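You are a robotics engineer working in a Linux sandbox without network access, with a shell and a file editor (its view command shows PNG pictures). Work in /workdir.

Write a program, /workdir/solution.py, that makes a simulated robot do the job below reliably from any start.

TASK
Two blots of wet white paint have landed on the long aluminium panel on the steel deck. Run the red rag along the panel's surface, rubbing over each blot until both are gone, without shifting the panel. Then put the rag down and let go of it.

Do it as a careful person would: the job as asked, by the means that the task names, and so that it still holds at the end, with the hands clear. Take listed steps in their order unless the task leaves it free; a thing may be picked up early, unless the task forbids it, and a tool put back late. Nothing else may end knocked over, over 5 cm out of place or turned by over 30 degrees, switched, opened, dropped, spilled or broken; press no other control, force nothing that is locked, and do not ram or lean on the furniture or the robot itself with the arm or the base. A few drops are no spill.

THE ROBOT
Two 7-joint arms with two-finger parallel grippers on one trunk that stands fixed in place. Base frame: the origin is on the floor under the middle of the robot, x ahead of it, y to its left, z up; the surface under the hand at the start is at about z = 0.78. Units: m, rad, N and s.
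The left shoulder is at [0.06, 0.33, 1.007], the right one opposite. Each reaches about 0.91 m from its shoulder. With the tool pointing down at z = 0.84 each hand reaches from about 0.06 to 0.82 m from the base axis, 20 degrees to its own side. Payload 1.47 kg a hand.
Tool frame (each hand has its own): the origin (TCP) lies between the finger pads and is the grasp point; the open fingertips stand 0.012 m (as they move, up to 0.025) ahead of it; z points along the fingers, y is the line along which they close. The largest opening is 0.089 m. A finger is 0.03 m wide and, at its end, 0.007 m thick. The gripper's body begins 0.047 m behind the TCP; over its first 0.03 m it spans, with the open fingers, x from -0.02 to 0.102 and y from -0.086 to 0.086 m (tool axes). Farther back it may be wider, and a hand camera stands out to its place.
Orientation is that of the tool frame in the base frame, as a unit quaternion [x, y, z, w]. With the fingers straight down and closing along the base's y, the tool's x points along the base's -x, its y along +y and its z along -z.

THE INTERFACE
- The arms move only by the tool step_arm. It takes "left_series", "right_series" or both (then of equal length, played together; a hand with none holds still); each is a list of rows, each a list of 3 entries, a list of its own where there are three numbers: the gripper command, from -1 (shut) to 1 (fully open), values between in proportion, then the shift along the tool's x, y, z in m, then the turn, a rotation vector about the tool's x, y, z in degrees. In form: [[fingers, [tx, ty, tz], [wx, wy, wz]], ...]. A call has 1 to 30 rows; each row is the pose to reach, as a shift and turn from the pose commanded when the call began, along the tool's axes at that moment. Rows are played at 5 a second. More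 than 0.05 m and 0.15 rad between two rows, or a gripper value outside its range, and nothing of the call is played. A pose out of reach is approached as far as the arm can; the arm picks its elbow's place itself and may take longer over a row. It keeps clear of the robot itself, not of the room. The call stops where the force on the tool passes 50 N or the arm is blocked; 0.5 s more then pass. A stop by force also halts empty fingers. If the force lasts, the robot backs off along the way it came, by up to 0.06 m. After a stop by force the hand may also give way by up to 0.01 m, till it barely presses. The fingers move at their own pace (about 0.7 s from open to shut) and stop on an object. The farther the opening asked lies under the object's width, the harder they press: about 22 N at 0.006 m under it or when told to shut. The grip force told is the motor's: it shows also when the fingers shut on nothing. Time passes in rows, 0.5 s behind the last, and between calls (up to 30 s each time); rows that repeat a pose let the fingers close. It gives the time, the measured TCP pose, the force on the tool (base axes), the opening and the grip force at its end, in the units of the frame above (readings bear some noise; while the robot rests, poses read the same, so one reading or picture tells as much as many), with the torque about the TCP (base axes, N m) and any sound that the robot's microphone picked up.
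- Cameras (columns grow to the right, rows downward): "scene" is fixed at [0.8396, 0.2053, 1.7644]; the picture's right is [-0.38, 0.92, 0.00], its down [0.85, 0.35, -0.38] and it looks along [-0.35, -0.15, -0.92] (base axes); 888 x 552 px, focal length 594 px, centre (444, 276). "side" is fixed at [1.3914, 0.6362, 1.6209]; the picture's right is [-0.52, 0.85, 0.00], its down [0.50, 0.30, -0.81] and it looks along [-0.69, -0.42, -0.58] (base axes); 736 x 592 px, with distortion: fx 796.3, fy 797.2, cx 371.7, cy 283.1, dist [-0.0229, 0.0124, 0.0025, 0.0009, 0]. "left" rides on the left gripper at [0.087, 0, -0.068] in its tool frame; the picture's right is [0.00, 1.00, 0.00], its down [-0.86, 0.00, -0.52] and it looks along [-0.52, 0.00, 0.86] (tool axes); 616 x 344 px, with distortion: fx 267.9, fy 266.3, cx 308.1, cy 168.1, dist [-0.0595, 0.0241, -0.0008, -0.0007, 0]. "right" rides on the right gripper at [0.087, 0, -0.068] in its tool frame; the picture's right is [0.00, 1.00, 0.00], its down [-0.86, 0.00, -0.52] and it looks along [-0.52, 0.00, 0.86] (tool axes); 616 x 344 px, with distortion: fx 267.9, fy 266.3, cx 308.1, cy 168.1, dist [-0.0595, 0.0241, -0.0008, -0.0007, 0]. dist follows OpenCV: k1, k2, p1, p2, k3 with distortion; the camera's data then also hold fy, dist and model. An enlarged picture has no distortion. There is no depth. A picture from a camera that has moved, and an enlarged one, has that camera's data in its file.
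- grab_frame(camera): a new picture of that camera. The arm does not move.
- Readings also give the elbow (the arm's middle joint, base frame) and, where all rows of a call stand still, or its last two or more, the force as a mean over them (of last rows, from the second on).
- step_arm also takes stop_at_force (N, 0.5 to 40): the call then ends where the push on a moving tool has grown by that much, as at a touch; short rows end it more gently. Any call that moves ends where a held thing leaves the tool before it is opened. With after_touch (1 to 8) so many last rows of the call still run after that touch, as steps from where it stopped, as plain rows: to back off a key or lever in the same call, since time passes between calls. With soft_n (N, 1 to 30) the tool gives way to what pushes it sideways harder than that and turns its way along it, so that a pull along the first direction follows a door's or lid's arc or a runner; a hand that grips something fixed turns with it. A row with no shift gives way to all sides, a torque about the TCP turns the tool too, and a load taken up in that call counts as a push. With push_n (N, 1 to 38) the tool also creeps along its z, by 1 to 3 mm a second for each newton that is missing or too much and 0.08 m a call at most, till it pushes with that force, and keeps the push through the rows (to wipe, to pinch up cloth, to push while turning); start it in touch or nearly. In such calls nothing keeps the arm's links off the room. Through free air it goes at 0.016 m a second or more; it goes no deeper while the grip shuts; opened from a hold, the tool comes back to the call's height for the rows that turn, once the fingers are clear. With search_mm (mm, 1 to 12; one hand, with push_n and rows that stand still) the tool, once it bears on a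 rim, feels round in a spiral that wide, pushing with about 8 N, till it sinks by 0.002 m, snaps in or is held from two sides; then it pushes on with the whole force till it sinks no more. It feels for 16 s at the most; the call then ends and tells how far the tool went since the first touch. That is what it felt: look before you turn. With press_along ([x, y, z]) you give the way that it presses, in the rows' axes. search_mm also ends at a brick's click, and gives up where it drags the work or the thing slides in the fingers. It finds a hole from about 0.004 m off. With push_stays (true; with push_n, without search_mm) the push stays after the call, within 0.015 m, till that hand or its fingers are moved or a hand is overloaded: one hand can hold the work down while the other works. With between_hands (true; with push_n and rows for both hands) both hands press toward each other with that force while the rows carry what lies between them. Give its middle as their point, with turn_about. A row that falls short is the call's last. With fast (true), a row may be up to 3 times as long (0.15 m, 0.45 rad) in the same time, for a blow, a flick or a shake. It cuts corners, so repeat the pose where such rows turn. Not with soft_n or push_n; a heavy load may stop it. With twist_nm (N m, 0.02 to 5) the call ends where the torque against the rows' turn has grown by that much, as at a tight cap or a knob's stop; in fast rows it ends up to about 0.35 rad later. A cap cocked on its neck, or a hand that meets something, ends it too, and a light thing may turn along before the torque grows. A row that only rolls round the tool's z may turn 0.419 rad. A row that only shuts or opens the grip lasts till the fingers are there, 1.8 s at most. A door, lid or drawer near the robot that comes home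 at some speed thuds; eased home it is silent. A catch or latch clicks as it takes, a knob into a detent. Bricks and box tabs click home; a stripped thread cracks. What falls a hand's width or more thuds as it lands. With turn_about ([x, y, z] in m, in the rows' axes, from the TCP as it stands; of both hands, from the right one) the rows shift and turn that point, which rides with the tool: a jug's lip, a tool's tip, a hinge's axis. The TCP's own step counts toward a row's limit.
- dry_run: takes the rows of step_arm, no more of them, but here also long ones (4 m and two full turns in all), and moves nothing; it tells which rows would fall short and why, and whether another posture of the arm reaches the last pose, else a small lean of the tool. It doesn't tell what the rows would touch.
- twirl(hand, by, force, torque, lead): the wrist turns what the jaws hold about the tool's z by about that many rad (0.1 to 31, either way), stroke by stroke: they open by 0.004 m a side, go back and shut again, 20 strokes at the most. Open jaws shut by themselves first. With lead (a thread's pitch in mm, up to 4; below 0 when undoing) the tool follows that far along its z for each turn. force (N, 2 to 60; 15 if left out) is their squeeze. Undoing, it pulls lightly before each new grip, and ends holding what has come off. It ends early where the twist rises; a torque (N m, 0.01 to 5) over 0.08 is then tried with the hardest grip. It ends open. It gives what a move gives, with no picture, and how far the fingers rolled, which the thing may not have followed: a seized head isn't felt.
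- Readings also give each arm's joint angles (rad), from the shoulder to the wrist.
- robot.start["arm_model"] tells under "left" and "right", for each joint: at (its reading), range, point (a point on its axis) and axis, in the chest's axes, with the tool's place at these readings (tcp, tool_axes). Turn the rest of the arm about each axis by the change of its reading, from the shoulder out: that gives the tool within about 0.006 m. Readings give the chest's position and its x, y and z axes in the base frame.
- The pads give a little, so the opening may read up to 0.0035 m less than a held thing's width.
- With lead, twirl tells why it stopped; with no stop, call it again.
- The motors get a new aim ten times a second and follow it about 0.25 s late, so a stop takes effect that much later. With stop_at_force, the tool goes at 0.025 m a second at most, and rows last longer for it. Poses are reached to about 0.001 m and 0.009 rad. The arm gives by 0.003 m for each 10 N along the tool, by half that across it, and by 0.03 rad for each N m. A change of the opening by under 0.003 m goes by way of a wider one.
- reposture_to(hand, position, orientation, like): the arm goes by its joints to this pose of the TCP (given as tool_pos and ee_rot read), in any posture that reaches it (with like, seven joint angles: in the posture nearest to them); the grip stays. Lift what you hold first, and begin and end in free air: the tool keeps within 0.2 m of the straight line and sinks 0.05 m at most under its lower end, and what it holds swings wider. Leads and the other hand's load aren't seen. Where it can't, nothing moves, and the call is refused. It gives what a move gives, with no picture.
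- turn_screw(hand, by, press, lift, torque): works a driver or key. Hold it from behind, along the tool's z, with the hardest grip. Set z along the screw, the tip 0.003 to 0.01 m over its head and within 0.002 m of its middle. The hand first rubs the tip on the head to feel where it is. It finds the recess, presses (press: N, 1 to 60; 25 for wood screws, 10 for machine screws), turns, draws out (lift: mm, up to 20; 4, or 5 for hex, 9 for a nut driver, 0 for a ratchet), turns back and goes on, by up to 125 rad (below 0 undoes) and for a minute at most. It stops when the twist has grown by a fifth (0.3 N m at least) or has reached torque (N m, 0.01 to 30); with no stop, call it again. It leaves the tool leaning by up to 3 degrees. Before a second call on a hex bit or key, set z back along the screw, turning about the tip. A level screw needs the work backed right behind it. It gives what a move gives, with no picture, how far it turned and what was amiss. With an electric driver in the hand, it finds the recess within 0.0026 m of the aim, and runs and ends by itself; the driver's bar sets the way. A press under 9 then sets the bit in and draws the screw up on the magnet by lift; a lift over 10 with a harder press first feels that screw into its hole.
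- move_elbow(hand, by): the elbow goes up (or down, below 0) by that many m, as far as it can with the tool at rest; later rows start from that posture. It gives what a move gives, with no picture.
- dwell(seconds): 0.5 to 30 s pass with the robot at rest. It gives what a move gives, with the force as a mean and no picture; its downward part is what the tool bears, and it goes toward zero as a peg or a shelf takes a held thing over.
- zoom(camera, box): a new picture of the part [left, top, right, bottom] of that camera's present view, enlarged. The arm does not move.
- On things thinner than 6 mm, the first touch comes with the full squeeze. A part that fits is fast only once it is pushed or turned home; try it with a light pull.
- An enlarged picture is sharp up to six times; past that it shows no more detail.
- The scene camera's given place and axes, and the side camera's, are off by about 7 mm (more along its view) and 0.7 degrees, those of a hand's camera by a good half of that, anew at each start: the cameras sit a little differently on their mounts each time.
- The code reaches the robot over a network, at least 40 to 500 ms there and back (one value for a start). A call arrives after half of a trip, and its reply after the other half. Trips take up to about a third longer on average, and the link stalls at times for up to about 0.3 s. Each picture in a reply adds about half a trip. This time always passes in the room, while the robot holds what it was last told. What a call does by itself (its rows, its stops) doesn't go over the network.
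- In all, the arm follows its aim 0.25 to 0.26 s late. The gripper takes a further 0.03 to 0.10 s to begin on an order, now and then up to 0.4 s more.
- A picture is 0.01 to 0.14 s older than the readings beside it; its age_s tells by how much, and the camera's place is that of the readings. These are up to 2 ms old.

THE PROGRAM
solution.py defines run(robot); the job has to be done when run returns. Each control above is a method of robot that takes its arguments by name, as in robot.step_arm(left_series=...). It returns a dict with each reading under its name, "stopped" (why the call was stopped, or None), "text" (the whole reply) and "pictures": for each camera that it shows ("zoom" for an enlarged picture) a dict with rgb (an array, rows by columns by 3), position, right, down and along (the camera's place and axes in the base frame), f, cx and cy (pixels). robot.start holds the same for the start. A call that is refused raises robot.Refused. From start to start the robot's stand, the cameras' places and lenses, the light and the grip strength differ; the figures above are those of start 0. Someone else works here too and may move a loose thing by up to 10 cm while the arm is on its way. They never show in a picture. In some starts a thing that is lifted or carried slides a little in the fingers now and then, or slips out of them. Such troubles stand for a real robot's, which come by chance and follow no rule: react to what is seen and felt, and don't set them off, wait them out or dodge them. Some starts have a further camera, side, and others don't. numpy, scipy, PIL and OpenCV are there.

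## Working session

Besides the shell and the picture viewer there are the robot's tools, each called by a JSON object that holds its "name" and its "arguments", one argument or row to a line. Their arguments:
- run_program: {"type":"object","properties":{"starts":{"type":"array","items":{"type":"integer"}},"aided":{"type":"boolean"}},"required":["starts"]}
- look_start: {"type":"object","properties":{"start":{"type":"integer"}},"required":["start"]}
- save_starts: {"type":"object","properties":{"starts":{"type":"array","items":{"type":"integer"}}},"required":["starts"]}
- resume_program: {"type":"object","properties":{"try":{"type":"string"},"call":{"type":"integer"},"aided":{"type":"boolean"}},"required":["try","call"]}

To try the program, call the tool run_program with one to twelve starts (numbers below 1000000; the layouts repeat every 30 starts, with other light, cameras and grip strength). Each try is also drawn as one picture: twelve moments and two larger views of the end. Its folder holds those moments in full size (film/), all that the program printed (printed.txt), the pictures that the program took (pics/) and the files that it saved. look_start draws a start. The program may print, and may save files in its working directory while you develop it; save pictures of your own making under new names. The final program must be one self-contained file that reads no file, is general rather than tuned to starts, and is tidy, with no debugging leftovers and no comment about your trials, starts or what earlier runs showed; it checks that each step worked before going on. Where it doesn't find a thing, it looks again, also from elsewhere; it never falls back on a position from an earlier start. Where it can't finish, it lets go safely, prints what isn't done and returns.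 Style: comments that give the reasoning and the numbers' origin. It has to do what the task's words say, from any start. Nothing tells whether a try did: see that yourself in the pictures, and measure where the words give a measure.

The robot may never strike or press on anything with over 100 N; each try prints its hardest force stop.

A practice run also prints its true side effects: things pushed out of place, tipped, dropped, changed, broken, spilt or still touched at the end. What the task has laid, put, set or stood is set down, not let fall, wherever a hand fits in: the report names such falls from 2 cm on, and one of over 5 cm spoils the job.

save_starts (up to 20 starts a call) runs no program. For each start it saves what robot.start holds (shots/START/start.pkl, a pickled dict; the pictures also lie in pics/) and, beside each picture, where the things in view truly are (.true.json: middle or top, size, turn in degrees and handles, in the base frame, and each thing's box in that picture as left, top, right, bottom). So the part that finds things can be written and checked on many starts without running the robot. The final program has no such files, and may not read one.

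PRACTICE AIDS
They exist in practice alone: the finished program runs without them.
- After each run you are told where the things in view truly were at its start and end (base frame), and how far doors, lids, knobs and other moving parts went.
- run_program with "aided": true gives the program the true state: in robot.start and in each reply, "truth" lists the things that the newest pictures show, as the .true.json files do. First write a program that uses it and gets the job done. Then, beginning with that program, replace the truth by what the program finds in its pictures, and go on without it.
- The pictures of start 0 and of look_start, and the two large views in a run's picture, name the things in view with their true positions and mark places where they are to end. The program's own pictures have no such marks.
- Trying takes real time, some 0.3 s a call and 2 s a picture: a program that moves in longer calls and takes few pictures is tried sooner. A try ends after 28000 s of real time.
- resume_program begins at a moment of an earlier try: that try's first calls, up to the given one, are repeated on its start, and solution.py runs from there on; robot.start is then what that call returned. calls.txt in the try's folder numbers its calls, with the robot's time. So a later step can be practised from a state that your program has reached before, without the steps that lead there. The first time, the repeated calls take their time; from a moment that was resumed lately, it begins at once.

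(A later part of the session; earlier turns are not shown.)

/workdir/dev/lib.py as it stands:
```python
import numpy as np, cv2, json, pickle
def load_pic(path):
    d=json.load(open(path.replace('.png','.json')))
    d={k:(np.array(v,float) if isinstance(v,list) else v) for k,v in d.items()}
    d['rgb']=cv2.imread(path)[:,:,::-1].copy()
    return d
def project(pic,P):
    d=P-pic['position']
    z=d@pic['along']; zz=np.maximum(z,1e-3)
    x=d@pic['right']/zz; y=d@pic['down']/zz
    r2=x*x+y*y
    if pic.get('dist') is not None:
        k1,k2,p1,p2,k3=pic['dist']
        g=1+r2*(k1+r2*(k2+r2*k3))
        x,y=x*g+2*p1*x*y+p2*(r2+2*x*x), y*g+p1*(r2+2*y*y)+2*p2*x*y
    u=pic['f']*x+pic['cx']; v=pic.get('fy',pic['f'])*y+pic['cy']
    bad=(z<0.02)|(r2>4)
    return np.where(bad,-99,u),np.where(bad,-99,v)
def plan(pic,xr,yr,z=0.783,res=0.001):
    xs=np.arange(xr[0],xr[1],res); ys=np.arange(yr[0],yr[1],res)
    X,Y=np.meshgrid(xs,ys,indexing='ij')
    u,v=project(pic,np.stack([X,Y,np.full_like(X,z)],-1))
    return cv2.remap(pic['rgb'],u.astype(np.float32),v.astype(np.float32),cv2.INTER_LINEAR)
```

```bash
cd /workdir && md5sum dev/main.py solution.py && wc -l solution.py && ls runs | tail -5 && cat dev/judge.py
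```

```text
eef27c7677136aa8f833e02fce843c3f  dev/main.py
eef27c7677136aa8f833e02fce843c3f  solution.py
727 solution.py
027_start22150
027_start31123
027_start517
027_start587
028_start31123
"""Per run: panel shift between first and last fixed-camera picture, and a montage of the end state."""
import sys,glob,os,re
sys.path.insert(0,'dev')
import numpy as np, cv2
from main import *
from lib import load_pic
def edge_offsets(pic,P):
    out=np.arange(-20,20.01,0.25)*0.001; res=[]
    for outward,size,span in ((P.along,P.length,P.width),(-P.along,P.length,P.width),(P.across,P.width,P.length),(-P.across,P.width,P.length)):
        at=np.arange(-span/2+0.015,span/2-0.015,0.003); t=np.array([outward[1],-outward[0]])
        rgb,seen=sample(pic,P.centre+outward*size/2+at[:,None,None]*t+out[:,None]*outward)
        L=ndimage.gaussian_filter1d(np.exp(lightness(rgb)),6,axis=1,order=1)
        ok=seen.all(1)&~is_red(rgb)[:,60:110].any(1)&(-L.min(1)>0.8)
        res.append(np.where(ok,out[L.argmin(1)],np.nan))
    return res
rows=[]
for d in sys.argv[1:]:
    sc=sorted(glob.glob(d+'/pics/*_scene.png')); zs=sorted(glob.glob(d+'/pics/*_zoom.png')); rs=sorted(glob.glob(d+'/pics/*_right.png'))
    a,b=load_pic(sc[0]),load_pic(sc[-1])
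    P=None
    for f in rs[1:4]:
        P=P or find_panel(load_pic(f))
    Q=find_panel(b) ; P=Q if Q is not None and Q.whole else P
    txt=[]
    for name,x,y in zip(('left','right','far','near'),edge_offsets(a,P),edge_offsets(b,P)):
        dd=(y-x)*1000; dd=dd[np.isfinite(dd)]
        txt.append(f'{name} {np.median(dd):+.2f}mm(n={len(dd)})' if len(dd)>5 else f'{name} hidden')
    last=open(d+'/printed.txt').read().strip().split('\n')[-1]
    print(os.path.basename(d),'| edges moved:',', '.join(txt),'| zooms',len(zs),'|',last[:60])
    ims=[]
    for f in zs[:1]+zs[-2:]+sc[-1:]:
        im=cv2.imread(f); im=cv2.resize(im,(480,int(480*im.shape[0]/im.shape[1])),interpolation=cv2.INTER_AREA)
        c=np.zeros((300,480,3),np.uint8); c[:min(300,im.shape[0])]=im[:300]
        cv2.putText(c,os.path.basename(d)[4:]+' '+os.path.basename(f)[:-4],(5,18),0,0.55,(0,255,255),2); ims.append(c)
    rows.append(np.hstack(ims))
cv2.imwrite('v.png',np.vstack(rows))
```

```bash
cd /workdir && sed -n 1,400p solution.py
```

```text
"""Wipe the wet paint off the aluminium panel with the red rag, then put the rag down.

The right hand's camera finds the panel and the paint. The right hand pinches the rag near
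its middle, so that cloth lies under and around both fingertips; where it cannot reach that
far, the left hand first brings the rag over. It rubs to and fro along the panel with a light
push, sets the rag down on the deck and looks again. What is left gets another round.

Everything of interest is flat, so pictures are resampled onto the plane of the panel's top
and measured there. Lengths are in m, angles in rad, forces in N.
"""
from dataclasses import dataclass, replace

import cv2
import numpy as np
from scipy import ndimage
from scipy.spatial.transform import Rotation

DECK_Z = 0.78                # given with the task; every contact is felt for, not assumed
TOP_Z = DECK_Z + 0.003       # the panel and the flat rag are a few mm thick
HOVER_Z = DECK_Z + 0.12      # fingertips 0.1 m up: clear of a crumpled rag
RAG_LOOK_Z = DECK_Z + 0.28   # from here the whole rag fits in a hand's picture
LOOK_Z = DECK_Z + 0.34       # from here the whole panel does
LOW_REACH = 0.71             # from the shoulder's axis, fingers down: as given for z = 0.84
REACH = 0.69                 # the same up to HOVER_Z
HIGH_REACH = 0.6             # and up to LOOK_Z
# Joint angles of either arm with the elbow up and the last joint (range +-3.05) near its
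# lower end, from where the hand can make half a turn outward.
POSTURE = np.array([1.0, -0.4, -0.55, 2.0, -0.2, 1.4, -2.6])

OPEN, SHUT = 1.0, -1.0
BITE = 0.3                   # 0.058 m open: gathers a fold about as deep as the finger pads
EMPTY = 0.002                # a fold of rag keeps the fingers some 0.006 m apart
TOUCH = 3                    # well above the force reading's noise of about 0.5 N
PINCH_PUSH = 6               # enough for the fingertips to drag the cloth together
WIPE_PUSH = 5                # drags with 1 to 2 N, far less than the panel's grip on the deck
CARRY = 0.045                # lifts the rag over the panel's edge and leaves it spread out

ROUNDS = 6                   # of wiping and looking again
GRASP_TRIES = 8              # looks and pinches to get the rag into the right hand
WIPE_TRIES = 5               # new grasps within one round

MAP_STEP = 0.002             # about one pixel of a hand's camera at LOOK_Z
MAP = np.stack(np.meshgrid(np.arange(0.25, 1.0, MAP_STEP),       # all that the arms reach
                           np.arange(-1.0, 0.8, MAP_STEP), indexing="ij"), axis=-1)


class Slipped(Exception):
    """The rag has left the fingers."""


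class CannotGoOn(Exception):
    """A step failed and trying again did not help."""


class FellShort(CannotGoOn):
    """Nothing was in the way, but the arm did not get there in its present posture."""


# ------------------------------------------------------------------------------- seeing

def project(picture, points):
    """Pixel columns and rows of xy points at TOP_Z, with the lens's distortion."""
    heights = np.full(points.shape[:-1] + (1,), TOP_Z)
    ray = np.concatenate([points, heights], axis=-1) - picture["position"]
    depth = np.maximum(ray @ picture["along"], 1e-3)
    # 1.5 lies outside every picture; farther out the lens's polynomial could fold back in.
    x = np.clip(ray @ picture["right"] / depth, -1.5, 1.5)
    y = np.clip(ray @ picture["down"] / depth, -1.5, 1.5)
    k1, k2, p1, p2, k3 = picture.get("dist", np.zeros(5))
    r2 = x * x + y * y
    radial = 1 + r2 * (k1 + r2 * (k2 + r2 * k3))
    x, y = (x * radial + 2 * p1 * x * y + p2 * (r2 + 2 * x * x),
            y * radial + 2 * p2 * x * y + p1 * (r2 + 2 * y * y))
    return picture["f"] * x + picture["cx"], picture.get("fy", picture["f"]) * y + picture["cy"]


def sample(picture, grid):
    """The picture's colours at a grid of xy points, and which of them it shows at all."""
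    col, row = project(picture, grid)
    height, width = picture["rgb"].shape[:2]
    rgb = cv2.remap(picture["rgb"].astype(np.float32), col.astype(np.float32),
                    row.astype(np.float32), cv2.INTER_LINEAR, borderMode=cv2.BORDER_REPLICATE)
    return rgb, (col >= 1) & (col <= width - 2) & (row >= 1) & (row <= height - 2)


def is_red(rgb):
    """The rag has 2 to 3 times as much red as green or blue; rust and cork stay under 1.5."""
    return rgb[..., 0] > 1.7 * np.maximum(rgb[..., 1:].max(axis=-1), 25)


def lightness(rgb):
    """Log of green and blue: differences are contrasts, whatever the exposure; red is dark."""
    return np.log(rgb[..., 1:].mean(axis=-1) + 10)


def find_rag(picture):
    """The rag as a mask on MAP: the largest red patch, if it has 40 cm2. Else None."""
    rgb, seen = sample(picture, MAP)
    labels, count = ndimage.label(ndimage.binary_opening(is_red(rgb) & seen, iterations=2))
    if count == 0:
        return None
    rag = labels == 1 + np.argmax(np.bincount(labels.ravel())[1:])
    return ndimage.binary_fill_holes(rag) if rag.sum() * MAP_STEP ** 2 > 0.004 else None


def rag_lies_at(picture, xy, radius):
    """Whether a disc about xy is covered with the rag."""
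    rgb, seen = sample(picture, MAP)
    disc = seen & (np.linalg.norm(MAP - xy, axis=-1) < radius)
    return disc.any() and is_red(rgb)[disc].mean() > 0.9


@dataclass
class Panel:
    """A rectangle. From its middle, u runs along it to the left and v across it, ahead."""
    centre: np.ndarray
    along: np.ndarray
    length: float
    width: float
    ends: tuple = (0, 0)     # the shares of its left and right end that were seen

    @property
    def whole(self):
        return min(self.ends) > 0.5

    @property
    def across(self):
        return np.array([self.along[1], -self.along[0]])

    def point(self, u, v):
        return self.centre + np.multiply.outer(u, self.along) + np.multiply.outer(v, self.across)

    def made_up_to(self, length):
        """The same rectangle with a known length, added at the end that was less well seen."""
        toward = 1 if self.ends[0] < self.ends[1] else -1
        return replace(self, centre=self.point(toward * (length - self.length) / 2, 0),
                       length=length)

    def distance_outside(self, points):
        """How far points lie outside the outline; below 0 on the panel."""
        offset = points - self.centre
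        return np.maximum(np.abs(offset @ self.along) - self.length / 2,
                          np.abs(offset @ self.across) - self.width / 2)


def trace_side(picture, middle, outward, span):
    """Follow the step from light panel to dark deck within 0.01 m of one side of a rectangle.

    Gives the share of the side that shows it, and how far out it lies at the middle and
    how that grows along the side (outward turned a quarter clockwise).
    """
    at = np.arange(-span / 2 + 0.01, span / 2 - 0.01, 0.004)
    out = np.arange(-13, 14) * 0.001
    tangent = np.array([outward[1], -outward[0]])
    rgb, seen = sample(picture, middle + at[:, None, None] * tangent + out[:, None] * outward)
    light = lightness(rgb)
    step = light[:, :-6] - light[:, 6:]
    # Even at its dullest the aluminium is a fifth lighter than the deck. A hem is no edge.
    found = (step.max(axis=1) > 0.12) & (seen & ~is_red(rgb)).all(axis=1)
    if found.sum() < 10:
        return 0.0, 0.0, 0.0
    at, offset = at[found], out[3:-3][step.argmax(axis=1)][found]
    # Medians over pairs half a side apart: a few stray points don't bend the line.
    half = len(at) // 2
    first, second = slice(0, half), slice(half, 2 * half)
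    slope = np.median((offset[second] - offset[first]) / (at[second] - at[first]))
    return found.mean(), np.median(offset - slope * at), slope


def fit_to_edges(picture, rough):
    """Move a rough rectangle's sides onto the edges; also gives how much of them shows."""
    along, across = rough.along, rough.across
    sides = [trace_side(picture, rough.centre + outward * size / 2, outward, span)
             for outward, size, span in ((along, rough.length, rough.width),
                                         (-along, rough.length, rough.width),
                                         (across, rough.width, rough.length),
                                         (-across, rough.width, rough.length))]
    shown, (left, right, far, near), slopes = np.array(sides).T
    turned = along - across * slopes[2:].mean()
    panel = Panel(rough.centre + along * (left - right) / 2 + across * (far - near) / 2,
                  turned / np.linalg.norm(turned), rough.length + left + right,
                  rough.width + far + near)
    # A finger across the panel looks like an end, but then a long side runs on past it.
    for index, end in enumerate((1, -1)):
        for side in (1, -1):
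            beyond = panel.point(end * (panel.length / 2 + 0.05), side * panel.width / 2)
            if trace_side(picture, beyond, side * panel.across, 0.08)[0] > 0.7:
                shown[index] = 0
    return replace(panel, ends=tuple(shown[:2])), shown


def find_panel(picture):
    """The panel: a long, smooth rectangle that is lighter than its surroundings. Else None.

    Its brightness changes too much with the glare for any threshold, so it is found as a
    patch without edges, at several limits to suit the camera's grain and sharpness.
    """
    rgb, seen = sample(picture, MAP)
    slope = ndimage.gaussian_gradient_magnitude(lightness(rgb), 1.2)
    best, best_score = None, 0
    for limit in (0.008, 0.012, 0.018, 0.027, 0.04):
        smooth = seen & (slope < limit) & ~is_red(rgb)
        labels, _ = ndimage.label(ndimage.binary_opening(smooth, iterations=2))
        areas = np.bincount(labels.ravel())[1:] * MAP_STEP ** 2
        for index in np.flatnonzero(areas > 0.04):      # well over a test plate's size
            centre, size, degrees = cv2.minAreaRect(MAP[labels == index + 1].astype(np.float32))
            fill = areas[index] / (size[0] * size[1])
            # Long, wider than a rail, and a rectangle but for what the rag or glare takes.
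            if max(size) < 2 * min(size) or min(size) < 0.1 or fill < 0.7:
                continue
            angle = np.radians(degrees + (90 if size[1] > size[0] else 0)) % np.pi
            # The blurred edge takes about 0.004 m from each side of the patch.
            rough = Panel(np.array(centre), np.array([np.cos(angle), np.sin(angle)]),
                          max(size) + 0.008, min(size) + 0.008)
            panel, shown = fit_to_edges(picture, rough)
            # One with both ends beats any other; then the longest well-edged one wins.
            score = panel.whole + fill * shown.mean() * panel.length
            if shown[2:].min() > 0.6 and score > best_score:
                best, best_score = panel, score
    return best


def outline_fit(picture, panel):
    """Shares of the panel's outline that lie on edges: left in place, and shifted at best.

    For the fixed camera: arms hide parts of the outline there, which lowers both alike.
    """
    shift, in_place = round(0.12 / MAP_STEP), round(0.03 / MAP_STEP)   # the latter: its error
    half_u, half_v = round(panel.length / 2 / MAP_STEP), round(panel.width / 2 / MAP_STEP)
    v, u = np.mgrid[-half_v - shift:half_v + shift + 1, -half_u - shift:half_u + shift + 1]
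    rgb, seen = sample(picture, panel.point(u * MAP_STEP, v * MAP_STEP))
    hits = 0
    for axis in (0, 1):
        rise = ndimage.gaussian_filter1d(lightness(rgb), 1.5, axis=axis, order=1)
        for sign, index in ((1, 0), (-1, -1)):
            edges = ndimage.maximum_filter(seen & (sign * rise > 0.03), 5)
            side = np.zeros((2 * half_v + 1, 2 * half_u + 1), np.float32)
            np.moveaxis(side, axis, 0)[index] = 1
            hits = hits + cv2.matchTemplate(edges.astype(np.float32), side, cv2.TM_CCORR)
    share = hits / (4 * (half_u + half_v + 1))
    near = slice(shift - in_place, shift + in_place + 1)
    return share[near, near].max(), share.max()


def find_paint(picture, panel, u_range):
    """Boxes [u low, u high, v low, v high] round the paint on a part of the panel.

    Reflections in the aluminium are as white as paint, but blurred. Paint has sharp edges,
    so detail of 1 to 3 mm tells them apart, for blots and single drops alike.
    """
    step = 0.0005
    half_v = panel.width / 2
    v, u = np.meshgrid(np.arange(-half_v, half_v, step), np.arange(*u_range, step), indexing="ij")
    rgb, seen = sample(picture, panel.point(u, v))
    light = lightness(rgb)
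    fine = ndimage.gaussian_filter(light, 1.2)
    shown = seen & ~is_red(rgb)
    # The panel's edge, the rag and the black fingers make detail too: keep 0.012 m from them.
    bare = ndimage.minimum_filter(shown & (light > np.median(light) - 0.7), 49, mode="constant")
    if not bare.any():
        return []
    detail = np.abs(fine - ndimage.gaussian_filter(light, 5))
    # The median is two thirds of the grain's deviation, so this is 8 deviations at least.
    limit = max(0.03, 12 * np.median(detail[bare]))
    # Nearer to an edge a drop still shows: unlike the edge, it is lighter than what lies
    # 0.004 m to both sides of it, along the panel as well as across.
    peak = np.minimum(ndimage.white_tophat(fine, (1, 17)), ndimage.white_tophat(fine, (17, 1)))
    marks = (bare & (detail > limit)) | (ndimage.minimum_filter(shown, 13) & (peak > 3 * limit))
    groups, count = ndimage.label(ndimage.maximum_filter(marks, 31))    # joins within 0.015 m
    spots = [marks & (groups == label) for label in range(1, count + 1)]
    return [np.array([u[spot].min(), u[spot].max(), v[spot].min(), v[spot].max()])
            for spot in spots if spot.sum() >= 6]       # a drop of 1.5 mm covers 7 cells


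# ----------------------------------------------------------------------------- planning

def plan_strokes(panel, spots):
    """Strokes (u from, u to, v, m per row) that rub to and fro over all the spots.

    The rag shoves a ridge of paint ahead while it soaks it up, and leaves the rest where the
    stroke ends. So a stroke ends 0.04 m past the paint, and the next starts 0.05 m farther
    out and takes that rest back along the panel, with the rag's other side.
    """
    # The shut fingers cover 0.02 m along the panel and 0.03 m across it. They come down well
    # inside its ends, where they cannot catch on one, and go on till flush with an edge.
    last_u, last_v = panel.length / 2 - np.array([0.03, 0.01]), panel.width / 2 - 0.015
    spots = sorted(spots, key=lambda spot: spot[2] + spot[3])
    strokes = []
    while spots:
        # The pressed cloth clears a band of some 0.05 m; spots in one band share strokes.
        band = np.array([spot for spot in spots if spot[2:].mean() < spots[0][2:].mean() + 0.03])
        spots = spots[len(band):]
        (low, _, near, _), (_, high, _, far) = band.min(axis=0), band.max(axis=0)
        swing = np.clip((far - near) / 2 - 0.015, 0.012, 0.03)  # fingers flush with the band
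        for count, side in enumerate((0, 1, -1, 0)):
            ends = (high + 0.09, low - 0.04) if count % 2 == 0 else (low - 0.09, high + 0.04)
            v = np.clip((near + far) / 2 + side * swing, -last_v, last_v)
            # The first stroke meets the bulk of the paint: 0.03 m/s lets it soak in.
            strokes.append((*np.clip(ends, -last_u, last_u), v, 0.008 if count else 0.006))
    return strokes


# ------------------------------------------------------------------------------- moving

def pointing_down(yaw):
    """Fingers down; at yaw 0 they close along y and the camera is on the robot's side."""
    return Rotation.from_euler("z", yaw) * Rotation.from_quat([0, 1, 0, 0])


class Hand:
    """One arm, moved by places in the base frame, with the fingers pointing down."""

    def __init__(self, robot, name, readings, work_yaw, parking):
        self.robot, self.name, self.readings = robot, name, readings
        self.work_yaw, self.parking = work_yaw, np.array(parking)
        self.side = 1 if name == "left" else -1
        self.shoulder = np.array([0.06, 0.33 * self.side])
        self.grip = OPEN
        self.holding = False

    @property
    def position(self):
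        return np.array(self.readings[self.name + "_tool_pos"])

    @property
    def rotation(self):
        return Rotation.from_quat(self.readings[self.name + "_ee_rot"])

    @property
    def yaw(self):
        """The wrist turns outward only, so yaw is counted within 180 degrees of that side."""
        x, y, _ = self.rotation.apply([-1, 0, 0])
        middle = self.side * np.pi / 2
        return (np.arctan2(y, x) - middle + np.pi) % (2 * np.pi) - np.pi + middle

    @property
    def has_cloth(self):
        return self.readings[self.name + "_width"] > EMPTY

    def reaches(self, points, spare=0):
        return np.linalg.norm(points - self.shoulder, axis=-1) <= REACH - spare

    def is_at(self, position, rotation):
        """Within 0.015 m and 0.05 rad: five times or more what a pose is reached to."""
        return (np.linalg.norm(self.position - position) < 0.015
                and (self.rotation.inv() * rotation).magnitude() < 0.05)

    def nearest_to(self, xy, reach):
        """xy, drawn in toward the shoulder if it lies farther from there than reach."""
        offset = xy - self.shoulder
        return self.shoulder + offset * min(1, reach / np.linalg.norm(offset))

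    def look(self):
        return self.robot.grab_frame(camera=self.name)["pictures"][self.name]

    def play(self, poses, **options):
        """Play poses (grip, position, rotation) as one call; gives why it stopped, if it did."""
        to_tool, origin = self.rotation.inv(), self.position
        rows = [[float(grip), to_tool.apply(position - origin).tolist(),
                 np.degrees((to_tool * rotation).as_rotvec()).tolist()]
                for grip, position, rotation in poses]
        reply = self.robot.step_arm(**{self.name + "_series": rows}, **options)
        self.readings.update(reply)
        self.grip = poses[-1][0]
        if self.holding and not self.has_cloth:
            raise Slipped
        return reply["stopped"]

    def line_to(self, xy, z, step, yaw):
        """Poses on a straight line from where the hand is, step m to a row at most."""
        start, start_yaw = self.position, self.yaw
        shift, turn = np.append(xy, z) - start, yaw - start_yaw
        lean = (pointing_down(start_yaw).inv() * self.rotation).as_rotvec()
        count = int(max(np.linalg.norm(shift) / step,
                        (abs(turn) + np.linalg.norm(lean)) / 0.13)) + 1     # 0.15 is allowed
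        return [(self.grip, start + shift * part,
                 pointing_down(start_yaw + turn * part) * Rotation.from_rotvec(lean * (1 - part)))
                for part in np.arange(1, count + 1) / count]

    def glide(self, xy, z, step, yaw=None, **options):
        """Go in a straight line; gives what stopped the hand, if anything did.

        At a joint's end the arm stays behind without any stop. So each call is planned from
        where the hand really is, and one that gets it no nearer is the last.
        """
        yaw = self.yaw if yaw is None else yaw
        poses, rows_before = self.line_to(xy, z, step, yaw), np.inf
        while len(poses) < rows_before:
            stopped = self.play(poses[:22], **options)  # keeps one call's turn under 180 degrees
            if stopped or len(poses) <= 22:
                return stopped
            poses, rows_before = self.line_to(xy, z, step, yaw), len(poses)
        return None

    def move(self, xy, z, step=0.04, yaw=None):
        """Go through free air, and make sure that the hand got there."""
        yaw = self.yaw if yaw is None else yaw
        for _ in range(2):
            stopped = self.glide(xy, z, step, yaw)
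            if not stopped and self.is_at(np.append(xy, z), pointing_down(yaw)):
```

```bash
cd /workdir && sed -n 400,730p solution.py
```

```text
            if not stopped and self.is_at(np.append(xy, z), pointing_down(yaw)):
                return
        failure = f"the {self.name} hand did not get to {np.round(xy, 2)}"
        raise CannotGoOn(f"{failure} ({stopped})") if stopped else FellShort(failure)

    def carry(self, xy):
        """Move the rag at 0.075 m/s, slowly enough for it to trail without swinging."""
        self.move(xy, self.position[2], 0.015)

    def rise(self, by):
        self.move(self.position[:2], self.position[2] + by, 0.015)

    def go_up_to(self, xy, z):
        """Take the empty hand, open, to a high place, as near to xy as it reaches there."""
        xy = self.nearest_to(xy, HIGH_REACH)
        offset = xy - self.shoulder
        # At yaw 0 the wrist joint ends where the arm points straight ahead; keep 0.22 from it.
        yaw = self.side * max(0, self.side * np.arctan2(offset[1], offset[0]) + 0.22)
        self.grip = OPEN
        self.glide(xy, z, 0.04, yaw)
        # The elbow (third joint) wanders from move to move, and the wrist (last joint) may
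        # be wound the other way round. Set both right before one of them reaches its end.
        if np.abs(self.readings[self.name + "_joint angles"] - POSTURE)[[2, 6]].max() > 0.8:
            try:
                self.readings.update(self.robot.reposture_to(
                    hand=self.name, position=[*map(float, xy), z], like=POSTURE.tolist(),
                    orientation=pointing_down(yaw).as_quat().tolist()))
            except self.robot.Refused:
                pass                            # nothing has moved; tried again at the next look

    def park(self):
        if np.linalg.norm(self.position - np.append(self.parking, LOOK_Z)) > 0.02:
            self.go_up_to(self.parking, LOOK_Z)

    def touch_down(self):
        """Sink till the fingertips bear on something within 0.04 m of the deck."""
        for _ in range(3):
            touched = self.glide(self.position[:2], DECK_Z, 0.005, stop_at_force=TOUCH)
            if touched and self.position[2] < DECK_Z + 0.065:   # they stand 0.025 m ahead
                return
        raise CannotGoOn(f"the {self.name} hand did not feel the surface where it should be")

    def pinch(self):
        """From HOVER_Z, gather a fold of the cloth below and lift it. Tells whether it holds."""
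        self.move(self.position[:2], DECK_Z + 0.06, 0.02)
        self.touch_down()
        # The fingertips move ahead as they shut; small steps let the push stay even.
        grips = [BITE, *np.linspace(BITE, SHUT, 5), SHUT]
        self.play([(grip, self.position, self.rotation) for grip in grips], push_n=PINCH_PUSH)
        self.rise(CARRY)
        self.holding = self.has_cloth
        if not self.holding:
            self.let_go()
        return self.holding

    def let_go(self):
        self.holding = False
        self.play([(BITE, self.position + [0, 0, 0.001], self.rotation)] * 2)
        self.move(self.position[:2], HOVER_Z, 0.02)

    def set_down(self, xy):
        self.carry(xy)
        self.touch_down()
        self.let_go()


# ------------------------------------------------------------------------------ the job

class Job:
    def __init__(self, robot):
        self.robot = robot
        readings = dict(robot.start)
        # The yaws keep each wrist joint off its end at work; half a turn does so along the
        # whole panel. A parked hand is 0.2 m to the side of where the other one works.
        self.left = Hand(robot, "left", readings, work_yaw=0.4, parking=(0.40, 0.43))
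        self.right = Hand(robot, "right", readings, work_yaw=-np.pi, parking=(0.42, -0.22))
        self.fixed_cameras = [name for name in ("scene", "side") if name in robot.start["pictures"]]
        self.panel = None
        self.full_length = 0
        self.rag = None
        self.undone = "the paint is not wiped off"

    def fixed_view(self, camera):
        return self.robot.grab_frame(camera=camera)["pictures"][camera]

    def views(self):
        """Pictures of the deck for a search: fixed cameras first, then hands sent to look."""
        for camera in self.fixed_cameras:
            yield self.fixed_view(camera)
        for hand, other in ((self.right, self.left), (self.left, self.right)):
            other.park()
            for xy in ((0.42, 0.25), (0.42, 0.0), (0.55, 0.1), (0.42, 0.5)):
                hand.go_up_to(np.array(xy) * [1, hand.side], LOOK_Z)
                yield hand.look()
        self.left.park()

    # ---- the panel and the paint

    def view_panel(self, u):
        """Look at the panel from u. From 0.165 m short of it the fingers just clear its far
        edge, and the camera looks at a slant, past the glare of the lamps above."""
        self.left.park()
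        self.right.go_up_to(self.panel.point(u, -0.165), LOOK_Z)
        return self.right.look()

    def measure_panel(self):
        """Measure the panel with the right hand's camera, which is the more exact.

        Looks from further places until both ends show. Tells whether it was seen at all.
        """
        finds = []
        for u in (0.1, 0.0, 0.2, -0.1):
            panel = find_panel(self.view_panel(u))
            if panel:
                finds.append(panel)
                if panel.whole:
                    break
        if not finds:
            return False
        self.panel = max(finds, key=lambda find: find.length)
        # The camera's error explains up to 0.02 m. If more is missing, the rag hides an end.
        self.full_length = max(self.full_length, self.panel.length)
        if self.panel.length < self.full_length - 0.02:
            self.panel = self.panel.made_up_to(self.full_length)
        return True

    def locate_panel(self):
        if self.panel and self.measure_panel():
            return
        for picture in self.views():
            self.panel = find_panel(picture)
            if self.panel and self.measure_panel():
                return
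        raise CannotGoOn("the panel is not to be seen")

    def paint_on(self, u_range, seen_from):
        """The paint on a part of the panel, from a picture enlarged to some 0.6 mm a pixel."""
        picture = self.view_panel(seen_from)
        sides = np.array([-1, 1, -1, 1]) * self.panel.width / 2
        col, row = project(picture, self.panel.point(np.repeat(u_range, 2), sides))
        height, width = picture["rgb"].shape[:2]
        box = [max(0, int(col.min()) - 4), max(0, int(row.min()) - 4),
               min(width, int(col.max()) + 5), min(height, int(row.max()) + 5)]
        enlarged = self.robot.zoom(camera="right", box=box)["pictures"]["zoom"]
        return find_paint(enlarged, self.panel, u_range)

    def survey(self, expected=0):
        """Find the panel and all paint on it; where spots are missing, from a second side too.

        Each half is seen first from its left end, where the panel is dullest.
        """
        self.locate_panel()
        end = self.panel.length / 2 - 0.006     # less the error in the ends' places
        right_half, left_half = (-end, 0.03), (-0.03, end)
        spots = self.paint_on(right_half, 0.1) + self.paint_on(left_half, end - 0.012)
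        # A blot in the middle shows in both halves; places 0.06 m apart are different blots.
        middles = np.sort([spot[:2].mean() for spot in spots])
        if len(spots) - np.sum(np.diff(middles) < 0.06) < expected:
            spots += self.paint_on(left_half, 0.0) + self.paint_on(right_half, -0.2)
        self.right.park()                       # clears the fixed cameras' view of the rag
        return spots

    def panel_has_moved(self):
        """Whether the fixed camera shows the panel somewhere else than it was measured."""
        in_place, at_best = outline_fit(self.fixed_view("scene"), self.panel)
        # A shift along the panel loses its ends, a good tenth of the outline each; a turn
        # loses nearly all of it at any shift.
        return in_place < 0.88 * at_best or in_place < 0.5

    def beside_panel(self, gap, spare=0):
        """A place on the deck, gap beyond the panel's left end, that the right hand reaches."""
        u, v = np.meshgrid(self.panel.length / 2 + gap - np.arange(0, 0.1, 0.005),
                           -np.arange(0, 0.1, 0.005), indexing="ij")
        places = self.panel.point(u.ravel(), v.ravel())
        return places[np.argmax(self.right.reaches(places, spare))]

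    def handover_place(self):
        """Where the left hand leaves the rag for the right one.

        Open fingers there stay 0.03 m off the panel. The rag's middle trails some 0.03 m
        behind the pinch that drags it, so that much reach is kept to spare.
        """
        return self.beside_panel(0.07, spare=0.03)

    # ---- the rag

    def search_rag(self):
        for picture in self.views():
            self.rag = find_rag(picture)
            if self.rag is not None:
                return
        raise CannotGoOn("the rag is not to be seen")

    def pinch_place(self, hand):
        """Where this hand should pinch, and how much cloth lies round there. Else None.

        The place is at least 0.8 times as far from the hem as the best one for either hand.
        It keeps 0.045 m from the panel's edge, where a closing finger would shove the panel.
        """
        depth = ndimage.distance_transform_edt(self.rag) * MAP_STEP
        depth *= self.left.reaches(MAP) | self.right.reaches(MAP)
        depth *= np.abs(self.panel.distance_outside(MAP)) > 0.045
        good = hand.reaches(MAP) & (depth >= max(0.8 * depth.max(), 0.01))
        if not good.any():
            return None
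        best = np.argmin(np.linalg.norm(MAP[good] - self.handover_place(), axis=1))
        return MAP[good][best], depth[good][best]

    def pick_up(self, hand):
        """One try at the rag with this hand. Tells whether it now holds it."""
        (self.right if hand is self.left else self.left).park()
        hand.go_up_to(MAP[self.rag].mean(axis=0) - [0.12, 0], RAG_LOOK_Z)
        self.rag = find_rag(hand.look())
        place = None if self.rag is None else self.pinch_place(hand)
        if place is None:
            return False
        xy, depth = place
        self.rag = None                         # from here on it has to be looked for anew
        hand.grip = BITE
        hand.move(xy, HOVER_Z, yaw=hand.work_yaw)
        # Someone may have moved it meanwhile. The fingers hide what is over 0.06 m away.
        return rag_lies_at(hand.look(), xy, min(0.06, 0.6 * depth)) and hand.pinch()

    def shift_rag(self, xy):
        """One try at bringing the rag to xy with the left hand."""
        try:
            if self.pick_up(self.left):
                self.left.set_down(xy)
        except Slipped:
            self.left.let_go()
        self.left.park()

    def take_rag(self):
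        """Get the rag into the right hand."""
        for _ in range(GRASP_TRIES):
            if self.rag is None:
                self.search_rag()
            if self.pinch_place(self.right) is None:
                self.shift_rag(self.handover_place())
            elif self.pick_up(self.right):
                return
        raise CannotGoOn("the rag could not be picked up")

    # ---- wiping

    def stroke(self, u_from, u_to, v, step):
        hand = self.right
        start, end = (hand.nearest_to(self.panel.point(u, v), LOW_REACH) for u in (u_from, u_to))
        hand.carry(start)
        hand.touch_down()
        stopped = hand.glide(end, hand.position[2], step, push_n=WIPE_PUSH)
        hand.rise(0.03)
        return stopped

    def wipe(self, strokes, watch_panel):
        """Take the rag, make the strokes and put it down beside the panel.

        After a slip the rag is taken up where it lies and the broken stroke is made again;
        likewise after an arm fell short, as looking for the rag sets its posture back.
        Tells whether it wiped: not if the panel is no longer where the strokes were planned.
        """
        for _ in range(WIPE_TRIES):
            try:
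                self.take_rag()
                if watch_panel and self.panel_has_moved():
                    self.right.set_down(self.right.position[:2])
                    return False
                while strokes:
                    if self.stroke(*strokes[0]):
                        strokes.clear()         # something is in the way: look again first
                    del strokes[:1]
                self.right.set_down(self.beside_panel(0.13))    # half the rag's width
                return True
            except Slipped:
                trouble = "the rag keeps slipping out of the fingers"
                self.right.let_go()
            except FellShort as error:
                trouble = str(error)
                self.leave_safely()
        raise CannotGoOn(trouble)

    def rag_is_on_panel(self):
        """Whether more than a corner (10 cm2) of the rag lies on the panel."""
        self.search_rag()
        covered = self.rag & (self.panel.distance_outside(MAP) < -0.01)
        return covered.sum() * MAP_STEP ** 2 > 0.001

    def do(self):
        spots = self.survey(expected=2)
        if not spots and not self.rag_is_on_panel():
            raise CannotGoOn("no paint is to be seen on the panel")
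        wiped = True
        for _ in range(ROUNDS):
            self.rag = None
            if spots:
                # The fixed camera's doubt costs a new survey, but not twice in a row.
                wiped = self.wipe(plan_strokes(self.panel, spots), watch_panel=wiped)
            else:
                self.search_rag()               # 0.17 m is half the rag's diagonal
                self.shift_rag(self.panel.point(self.panel.length / 2 + 0.17, 0))
            spots = self.survey()
            self.undone = ("some paint is still on the panel" if spots else
                           "the rag lies partly on the panel" if self.rag_is_on_panel() else None)
            if not self.undone:
                return
        raise CannotGoOn(f"{ROUNDS} rounds were not enough")

    def leave_safely(self):
        """Lower what a hand still holds till it rests, open, and lift both hands clear."""
        for hand in (self.left, self.right):
            holding, hand.holding = hand.holding, False
            try:
                if holding:
                    hand.glide(hand.position[:2], DECK_Z, 0.005, stop_at_force=TOUCH)
                if holding or hand.position[2] < HOVER_Z - 0.01:
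                    hand.let_go()
            except (CannotGoOn, self.robot.Refused) as error:
                print(f"The {hand.name} hand may not be clear: {error}")


def run(robot):
    job = Job(robot)
    try:
        job.do()
        print("Done: no paint is left to be seen, and the rag lies beside the panel.")
    except (CannotGoOn, robot.Refused) as error:
        job.leave_safely()
        print(f"Not done: {job.undone}, because {error}.")
```

{"name": "run_program", "arguments": {
  "starts": [514,571,593,597,40001,41022]
}}

```text
start 514: the program ran to its end; ended at 156 s after 77 calls; force stops 0; side effects: none; picture: runs/029_start514/film.png
truly, at the start (base frame, m): rag middle [0.652, 0.228, 0.783]; steel test plate middle [0.45, 0.4, 0.783], turned -87.0 degrees; aluminium sheet middle [0.57, -0.25, 0.781], turned 0.0 degrees; steel test plate middle [0.45, 0.545, 0.783], turned -94.0 degrees; degreaser spray bottle trigger middle [0.935, 0.427, 0.96], turned to -0.0 degrees (shut 0.0, open 20.0); degreaser spray bottle middle [0.92, 0.4, 0.892], turned -120.0 degrees; quench pot middle [0.61, 0.73, 0.835], turned -90.0 degrees; small offcut middle [0.451, 0.7, 0.787], turned -40.0 degrees; fan switch middle [0.904, 0.579, 0.856], turned to -25.0 degrees (shut -25.0, open 25.0)
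truly, at the end (base frame, m): rag middle [0.498, 0.203, 0.793]; steel test plate middle [0.45, 0.4, 0.783], turned -87.0 degrees; steel test plate middle [0.45, 0.545, 0.783], turned -94.0 degrees; aluminium sheet middle [0.57, -0.25, 0.781], turned 0.0 degrees; small offcut middle [0.451, 0.7, 0.787], turned -40.0 degrees; scrap tin middle [0.45, 0.72, 0.802], turned -88.0 degrees
truly, parts that move: degreaser spray bottle trigger turns from 0 (shut) to 20 (open) degrees: -0 at the start, -0 to -0 on the way, -0 at the end; fan switch turns from -25 (shut) to 25 (open) degrees: -25 at the start, -25 to -25 on the way, -25 at the end; near left strap turns from 0 (shut) to 50 (open) degrees: 0 at the start, 0 to 0 on the way, 0 at the end
Done: no paint is left to be seen, and the rag lies beside the panel.

start 571: the program ran to its end; ended at 258 s after 121 calls; force stops 0; side effects: none; picture: runs/029_start571/film.png
truly, at the start (base frame, m): rag middle [0.652, 0.128, 0.783]; steel test plate middle [0.45, 0.3, 0.783], turned -87.0 degrees; degreaser spray bottle middle [0.92, 0.3, 0.892], turned -120.0 degrees; aluminium sheet middle [0.57, -0.35, 0.781], turned 0.0 degrees; steel test plate middle [0.45, 0.445, 0.783], turned -94.0 degrees; near left strap nut middle [0.892, -0.143, 0.812], turned -90.0 degrees; fan switch middle [0.904, 0.479, 0.856], turned to -25.0 degrees (shut -25.0, open 25.0); near left strap middle [0.877, -0.166, 0.805], turned to 0.0 degrees (shut 0.0, open 50.0)
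truly, at the end (base frame, m): rag middle [0.599, 0.103, 0.791]; steel test plate middle [0.45, 0.445, 0.783], turned -94.0 degrees; steel test plate middle [0.45, 0.3, 0.783], turned -87.0 degrees; small offcut middle [0.451, 0.6, 0.787], turned -40.0 degrees; scrap tin middle [0.45, 0.62, 0.802], turned -88.0 degrees; aluminium sheet middle [0.57, -0.35, 0.781], turned 0.0 degrees; small offcut middle [0.411, 0.641, 0.787], turned -90.0 degrees; small offcut middle [0.493, 0.639, 0.787], turned 10.0 degrees; quench pot middle [0.61, 0.63, 0.835], turned -90.0 degrees
truly, parts that move: fan switch turns from -25 (shut) to 25 (open) degrees: -25 at the start, -25 to -25 on the way, -25 at the end; near left strap turns from 0 (shut) to 50 (open) degrees: 0 at the start, 0 to 0 on the way, 0 at the end; near right strap turns from 0 (shut) to 50 (open) degrees: -0 at the start, -0 to -0 on the way, -0 at the end
Done: no paint is left to be seen, and the rag lies beside the panel.

start 593: the program ran to its end; ended at 280 s after 125 calls; force stops 0; side effects: none; picture: runs/029_start593/film.png
truly, at the start (base frame, m): rag middle [0.702, 0.178, 0.783]; aluminium sheet middle [0.62, -0.3, 0.781], turned 0.0 degrees; steel test plate middle [0.5, 0.35, 0.783], turned -87.0 degrees; steel test plate middle [0.5, 0.495, 0.783], turned -94.0 degrees; degreaser spray bottle middle [0.97, 0.35, 0.892], turned -120.0 degrees; degreaser spray bottle trigger middle [0.985, 0.376, 0.96], turned to -0.0 degrees (shut 0.0, open 20.0); near left strap middle [0.927, -0.116, 0.805], turned to 0.0 degrees (shut 0.0, open 50.0)
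truly, at the end (base frame, m): rag middle [0.548, 0.153, 0.79]; steel test plate middle [0.5, 0.495, 0.783], turned -94.0 degrees; steel test plate middle [0.5, 0.35, 0.783], turned -87.0 degrees; aluminium sheet middle [0.62, -0.3, 0.781], turned 0.0 degrees; small offcut middle [0.501, 0.65, 0.787], turned -40.0 degrees; scrap tin middle [0.5, 0.67, 0.802], turned -88.0 degrees; small offcut middle [0.461, 0.691, 0.787], turned -90.0 degrees; small offcut middle [0.543, 0.689, 0.787], turned 10.0 degrees
truly, parts that move: degreaser spray bottle trigger turns from 0 (shut) to 20 (open) degrees: -0 at the start, -0 to -0 on the way, -0 at the end; near left strap turns from 0 (shut) to 50 (open) degrees: 0 at the start, 0 to 0 on the way, 0 at the end; near right strap turns from 0 (shut) to 50 (open) degrees: -0 at the start, -0 to -0 on the way, -0 at the end
Done: no paint is left to be seen, and the rag lies beside the panel.

start 597: the program ran to its end; ended at 375 s after 171 calls; force stops 0; side effects: none; picture: runs/029_start597/film.png
truly, at the start (base frame, m): rag middle [0.702, 0.178, 0.783]; steel test plate middle [0.5, 0.35, 0.783], turned -87.0 degrees; aluminium sheet middle [0.62, -0.3, 0.781], turned 0.0 degrees; steel test plate middle [0.5, 0.495, 0.783], turned -94.0 degrees; degreaser spray bottle middle [0.97, 0.35, 0.892], turned -120.0 degrees; degreaser spray bottle trigger middle [0.985, 0.376, 0.96], turned to -0.0 degrees (shut 0.0, open 20.0)
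truly, at the end (base frame, m): rag middle [0.528, 0.118, 0.792]; steel test plate middle [0.5, 0.495, 0.783], turned -94.0 degrees; steel test plate middle [0.5, 0.35, 0.783], turned -87.0 degrees; aluminium sheet middle [0.62, -0.3, 0.781], turned 0.0 degrees; small offcut middle [0.501, 0.65, 0.787], turned -40.0 degrees; scrap tin middle [0.5, 0.67, 0.802], turned -88.0 degrees; small offcut middle [0.461, 0.691, 0.787], turned -90.0 degrees; small offcut middle [0.543, 0.689, 0.787], turned 10.0 degrees
truly, parts that move: degreaser spray bottle trigger turns from 0 (shut) to 20 (open) degrees: -0 at the start, -0 to -0 on the way, -0 at the end; near left strap turns from 0 (shut) to 50 (open) degrees: 0 at the start, 0 to 0 on the way, 0 at the end; near right strap turns from 0 (shut) to 50 (open) degrees: -0 at the start, -0 to -0 on the way, -0 at the end
Done: no paint is left to be seen, and the rag lies beside the panel.

start 40001: the program ran to its end; ended at 161 s after 77 calls; force stops 0; side effects: none; picture: runs/029_start40001/film.png
truly, at the start (base frame, m): rag middle [0.702, 0.178, 0.783]; aluminium sheet middle [0.62, -0.3, 0.781], turned 0.0 degrees; steel test plate middle [0.5, 0.35, 0.783], turned -87.0 degrees; near left strap middle [0.927, -0.116, 0.805], turned to 0.0 degrees (shut 0.0, open 50.0); near left strap nut middle [0.942, -0.093, 0.812], turned -90.0 degrees
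truly, at the end (base frame, m): rag middle [0.554, 0.155, 0.789]; steel test plate middle [0.5, 0.495, 0.783], turned -94.0 degrees; steel test plate middle [0.5, 0.35, 0.783], turned -87.0 degrees; aluminium sheet middle [0.62, -0.3, 0.781], turned 0.0 degrees; small offcut middle [0.501, 0.65, 0.787], turned -40.0 degrees; scrap tin middle [0.5, 0.67, 0.802], turned -88.0 degrees; small offcut middle [0.461, 0.691, 0.787], turned -90.0 degrees; small offcut middle [0.543, 0.689, 0.787], turned 10.0 degrees
truly, parts that move: near left strap turns from 0 (shut) to 50 (open) degrees: 0 at the start, 0 to 0 on the way, 0 at the end; near right strap turns from 0 (shut) to 50 (open) degrees: -0 at the start, -0 to -0 on the way, -0 at the end
Done: no paint is left to be seen, and the rag lies beside the panel.

start 41022: the program ran to its end; ended at 247 s after 121 calls; force stops 0; side effects: none; picture: runs/029_start41022/film.png
truly, at the start (base frame, m): rag middle [0.652, 0.228, 0.783]; aluminium sheet middle [0.57, -0.25, 0.781], turned 0.0 degrees; steel test plate middle [0.45, 0.4, 0.783], turned -87.0 degrees; steel test plate middle [0.45, 0.545, 0.783], turned -94.0 degrees
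truly, at the end (base frame, m): rag middle [0.454, 0.177, 0.797]; steel test plate middle [0.45, 0.4, 0.783], turned -87.0 degrees; steel test plate middle [0.45, 0.545, 0.783], turned -94.0 degrees; aluminium sheet middle [0.57, -0.25, 0.781], turned 0.0 degrees; small offcut middle [0.451, 0.7, 0.787], turned -40.0 degrees; scrap tin middle [0.45, 0.72, 0.802], turned -88.0 degrees
truly, parts that move: near left strap turns from 0 (shut) to 50 (open) degrees: 0 at the start, 0 to 0 on the way, 0 at the end; degreaser spray bottle trigger turns from 0 (shut) to 20 (open) degrees: -0 at the start, -0 to -0 on the way, -0 at the end; near right strap turns from 0 (shut) to 50 (open) degrees: -0 at the start, -0 to -0 on the way, -0 at the end
Done: no paint is left to be seen, and the rag lies beside the panel.
```

```bash
cd /workdir && python3 dev/judge.py runs/029_start514 runs/029_start571 runs/029_start593 runs/029_start597 runs/029_start40001 runs/029_start41022 && cp v.png v029.png
```

```text
029_start514 | edges moved: left +0.00mm(n=18), right hidden, far +0.00mm(n=213), near +0.00mm(n=213) | zooms 4 | Done: no paint is left to be seen, and the rag lies beside t
029_start571 | edges moved: left +0.00mm(n=54), right +0.00mm(n=28), far +0.00mm(n=212), near +0.00mm(n=216) | zooms 6 | Done: no paint is left to be seen, and the rag lies beside t
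029_start593 | edges moved: left +0.00mm(n=52), right +0.00mm(n=52), far +0.00mm(n=210), near +0.00mm(n=140) | zooms 6 | Done: no paint is left to be seen, and the rag lies beside t
029_start597 | edges moved: left +0.00mm(n=55), right +0.00mm(n=55), far +0.00mm(n=220), near +0.00mm(n=220) | zooms 6 | Done: no paint is left to be seen, and the rag lies beside t
029_start40001 | edges moved: left +0.00mm(n=55), right +0.00mm(n=55), far +0.00mm(n=213), near +0.00mm(n=158) | zooms 4 | Done: no paint is left to be seen, and the rag lies beside t
029_start41022 | edges moved: left +0.00mm(n=54), right +0.00mm(n=54), far +0.00mm(n=216), near +0.00mm(n=118) | zooms 6 | Done: no paint is left to be seen, and the rag lies beside t
```

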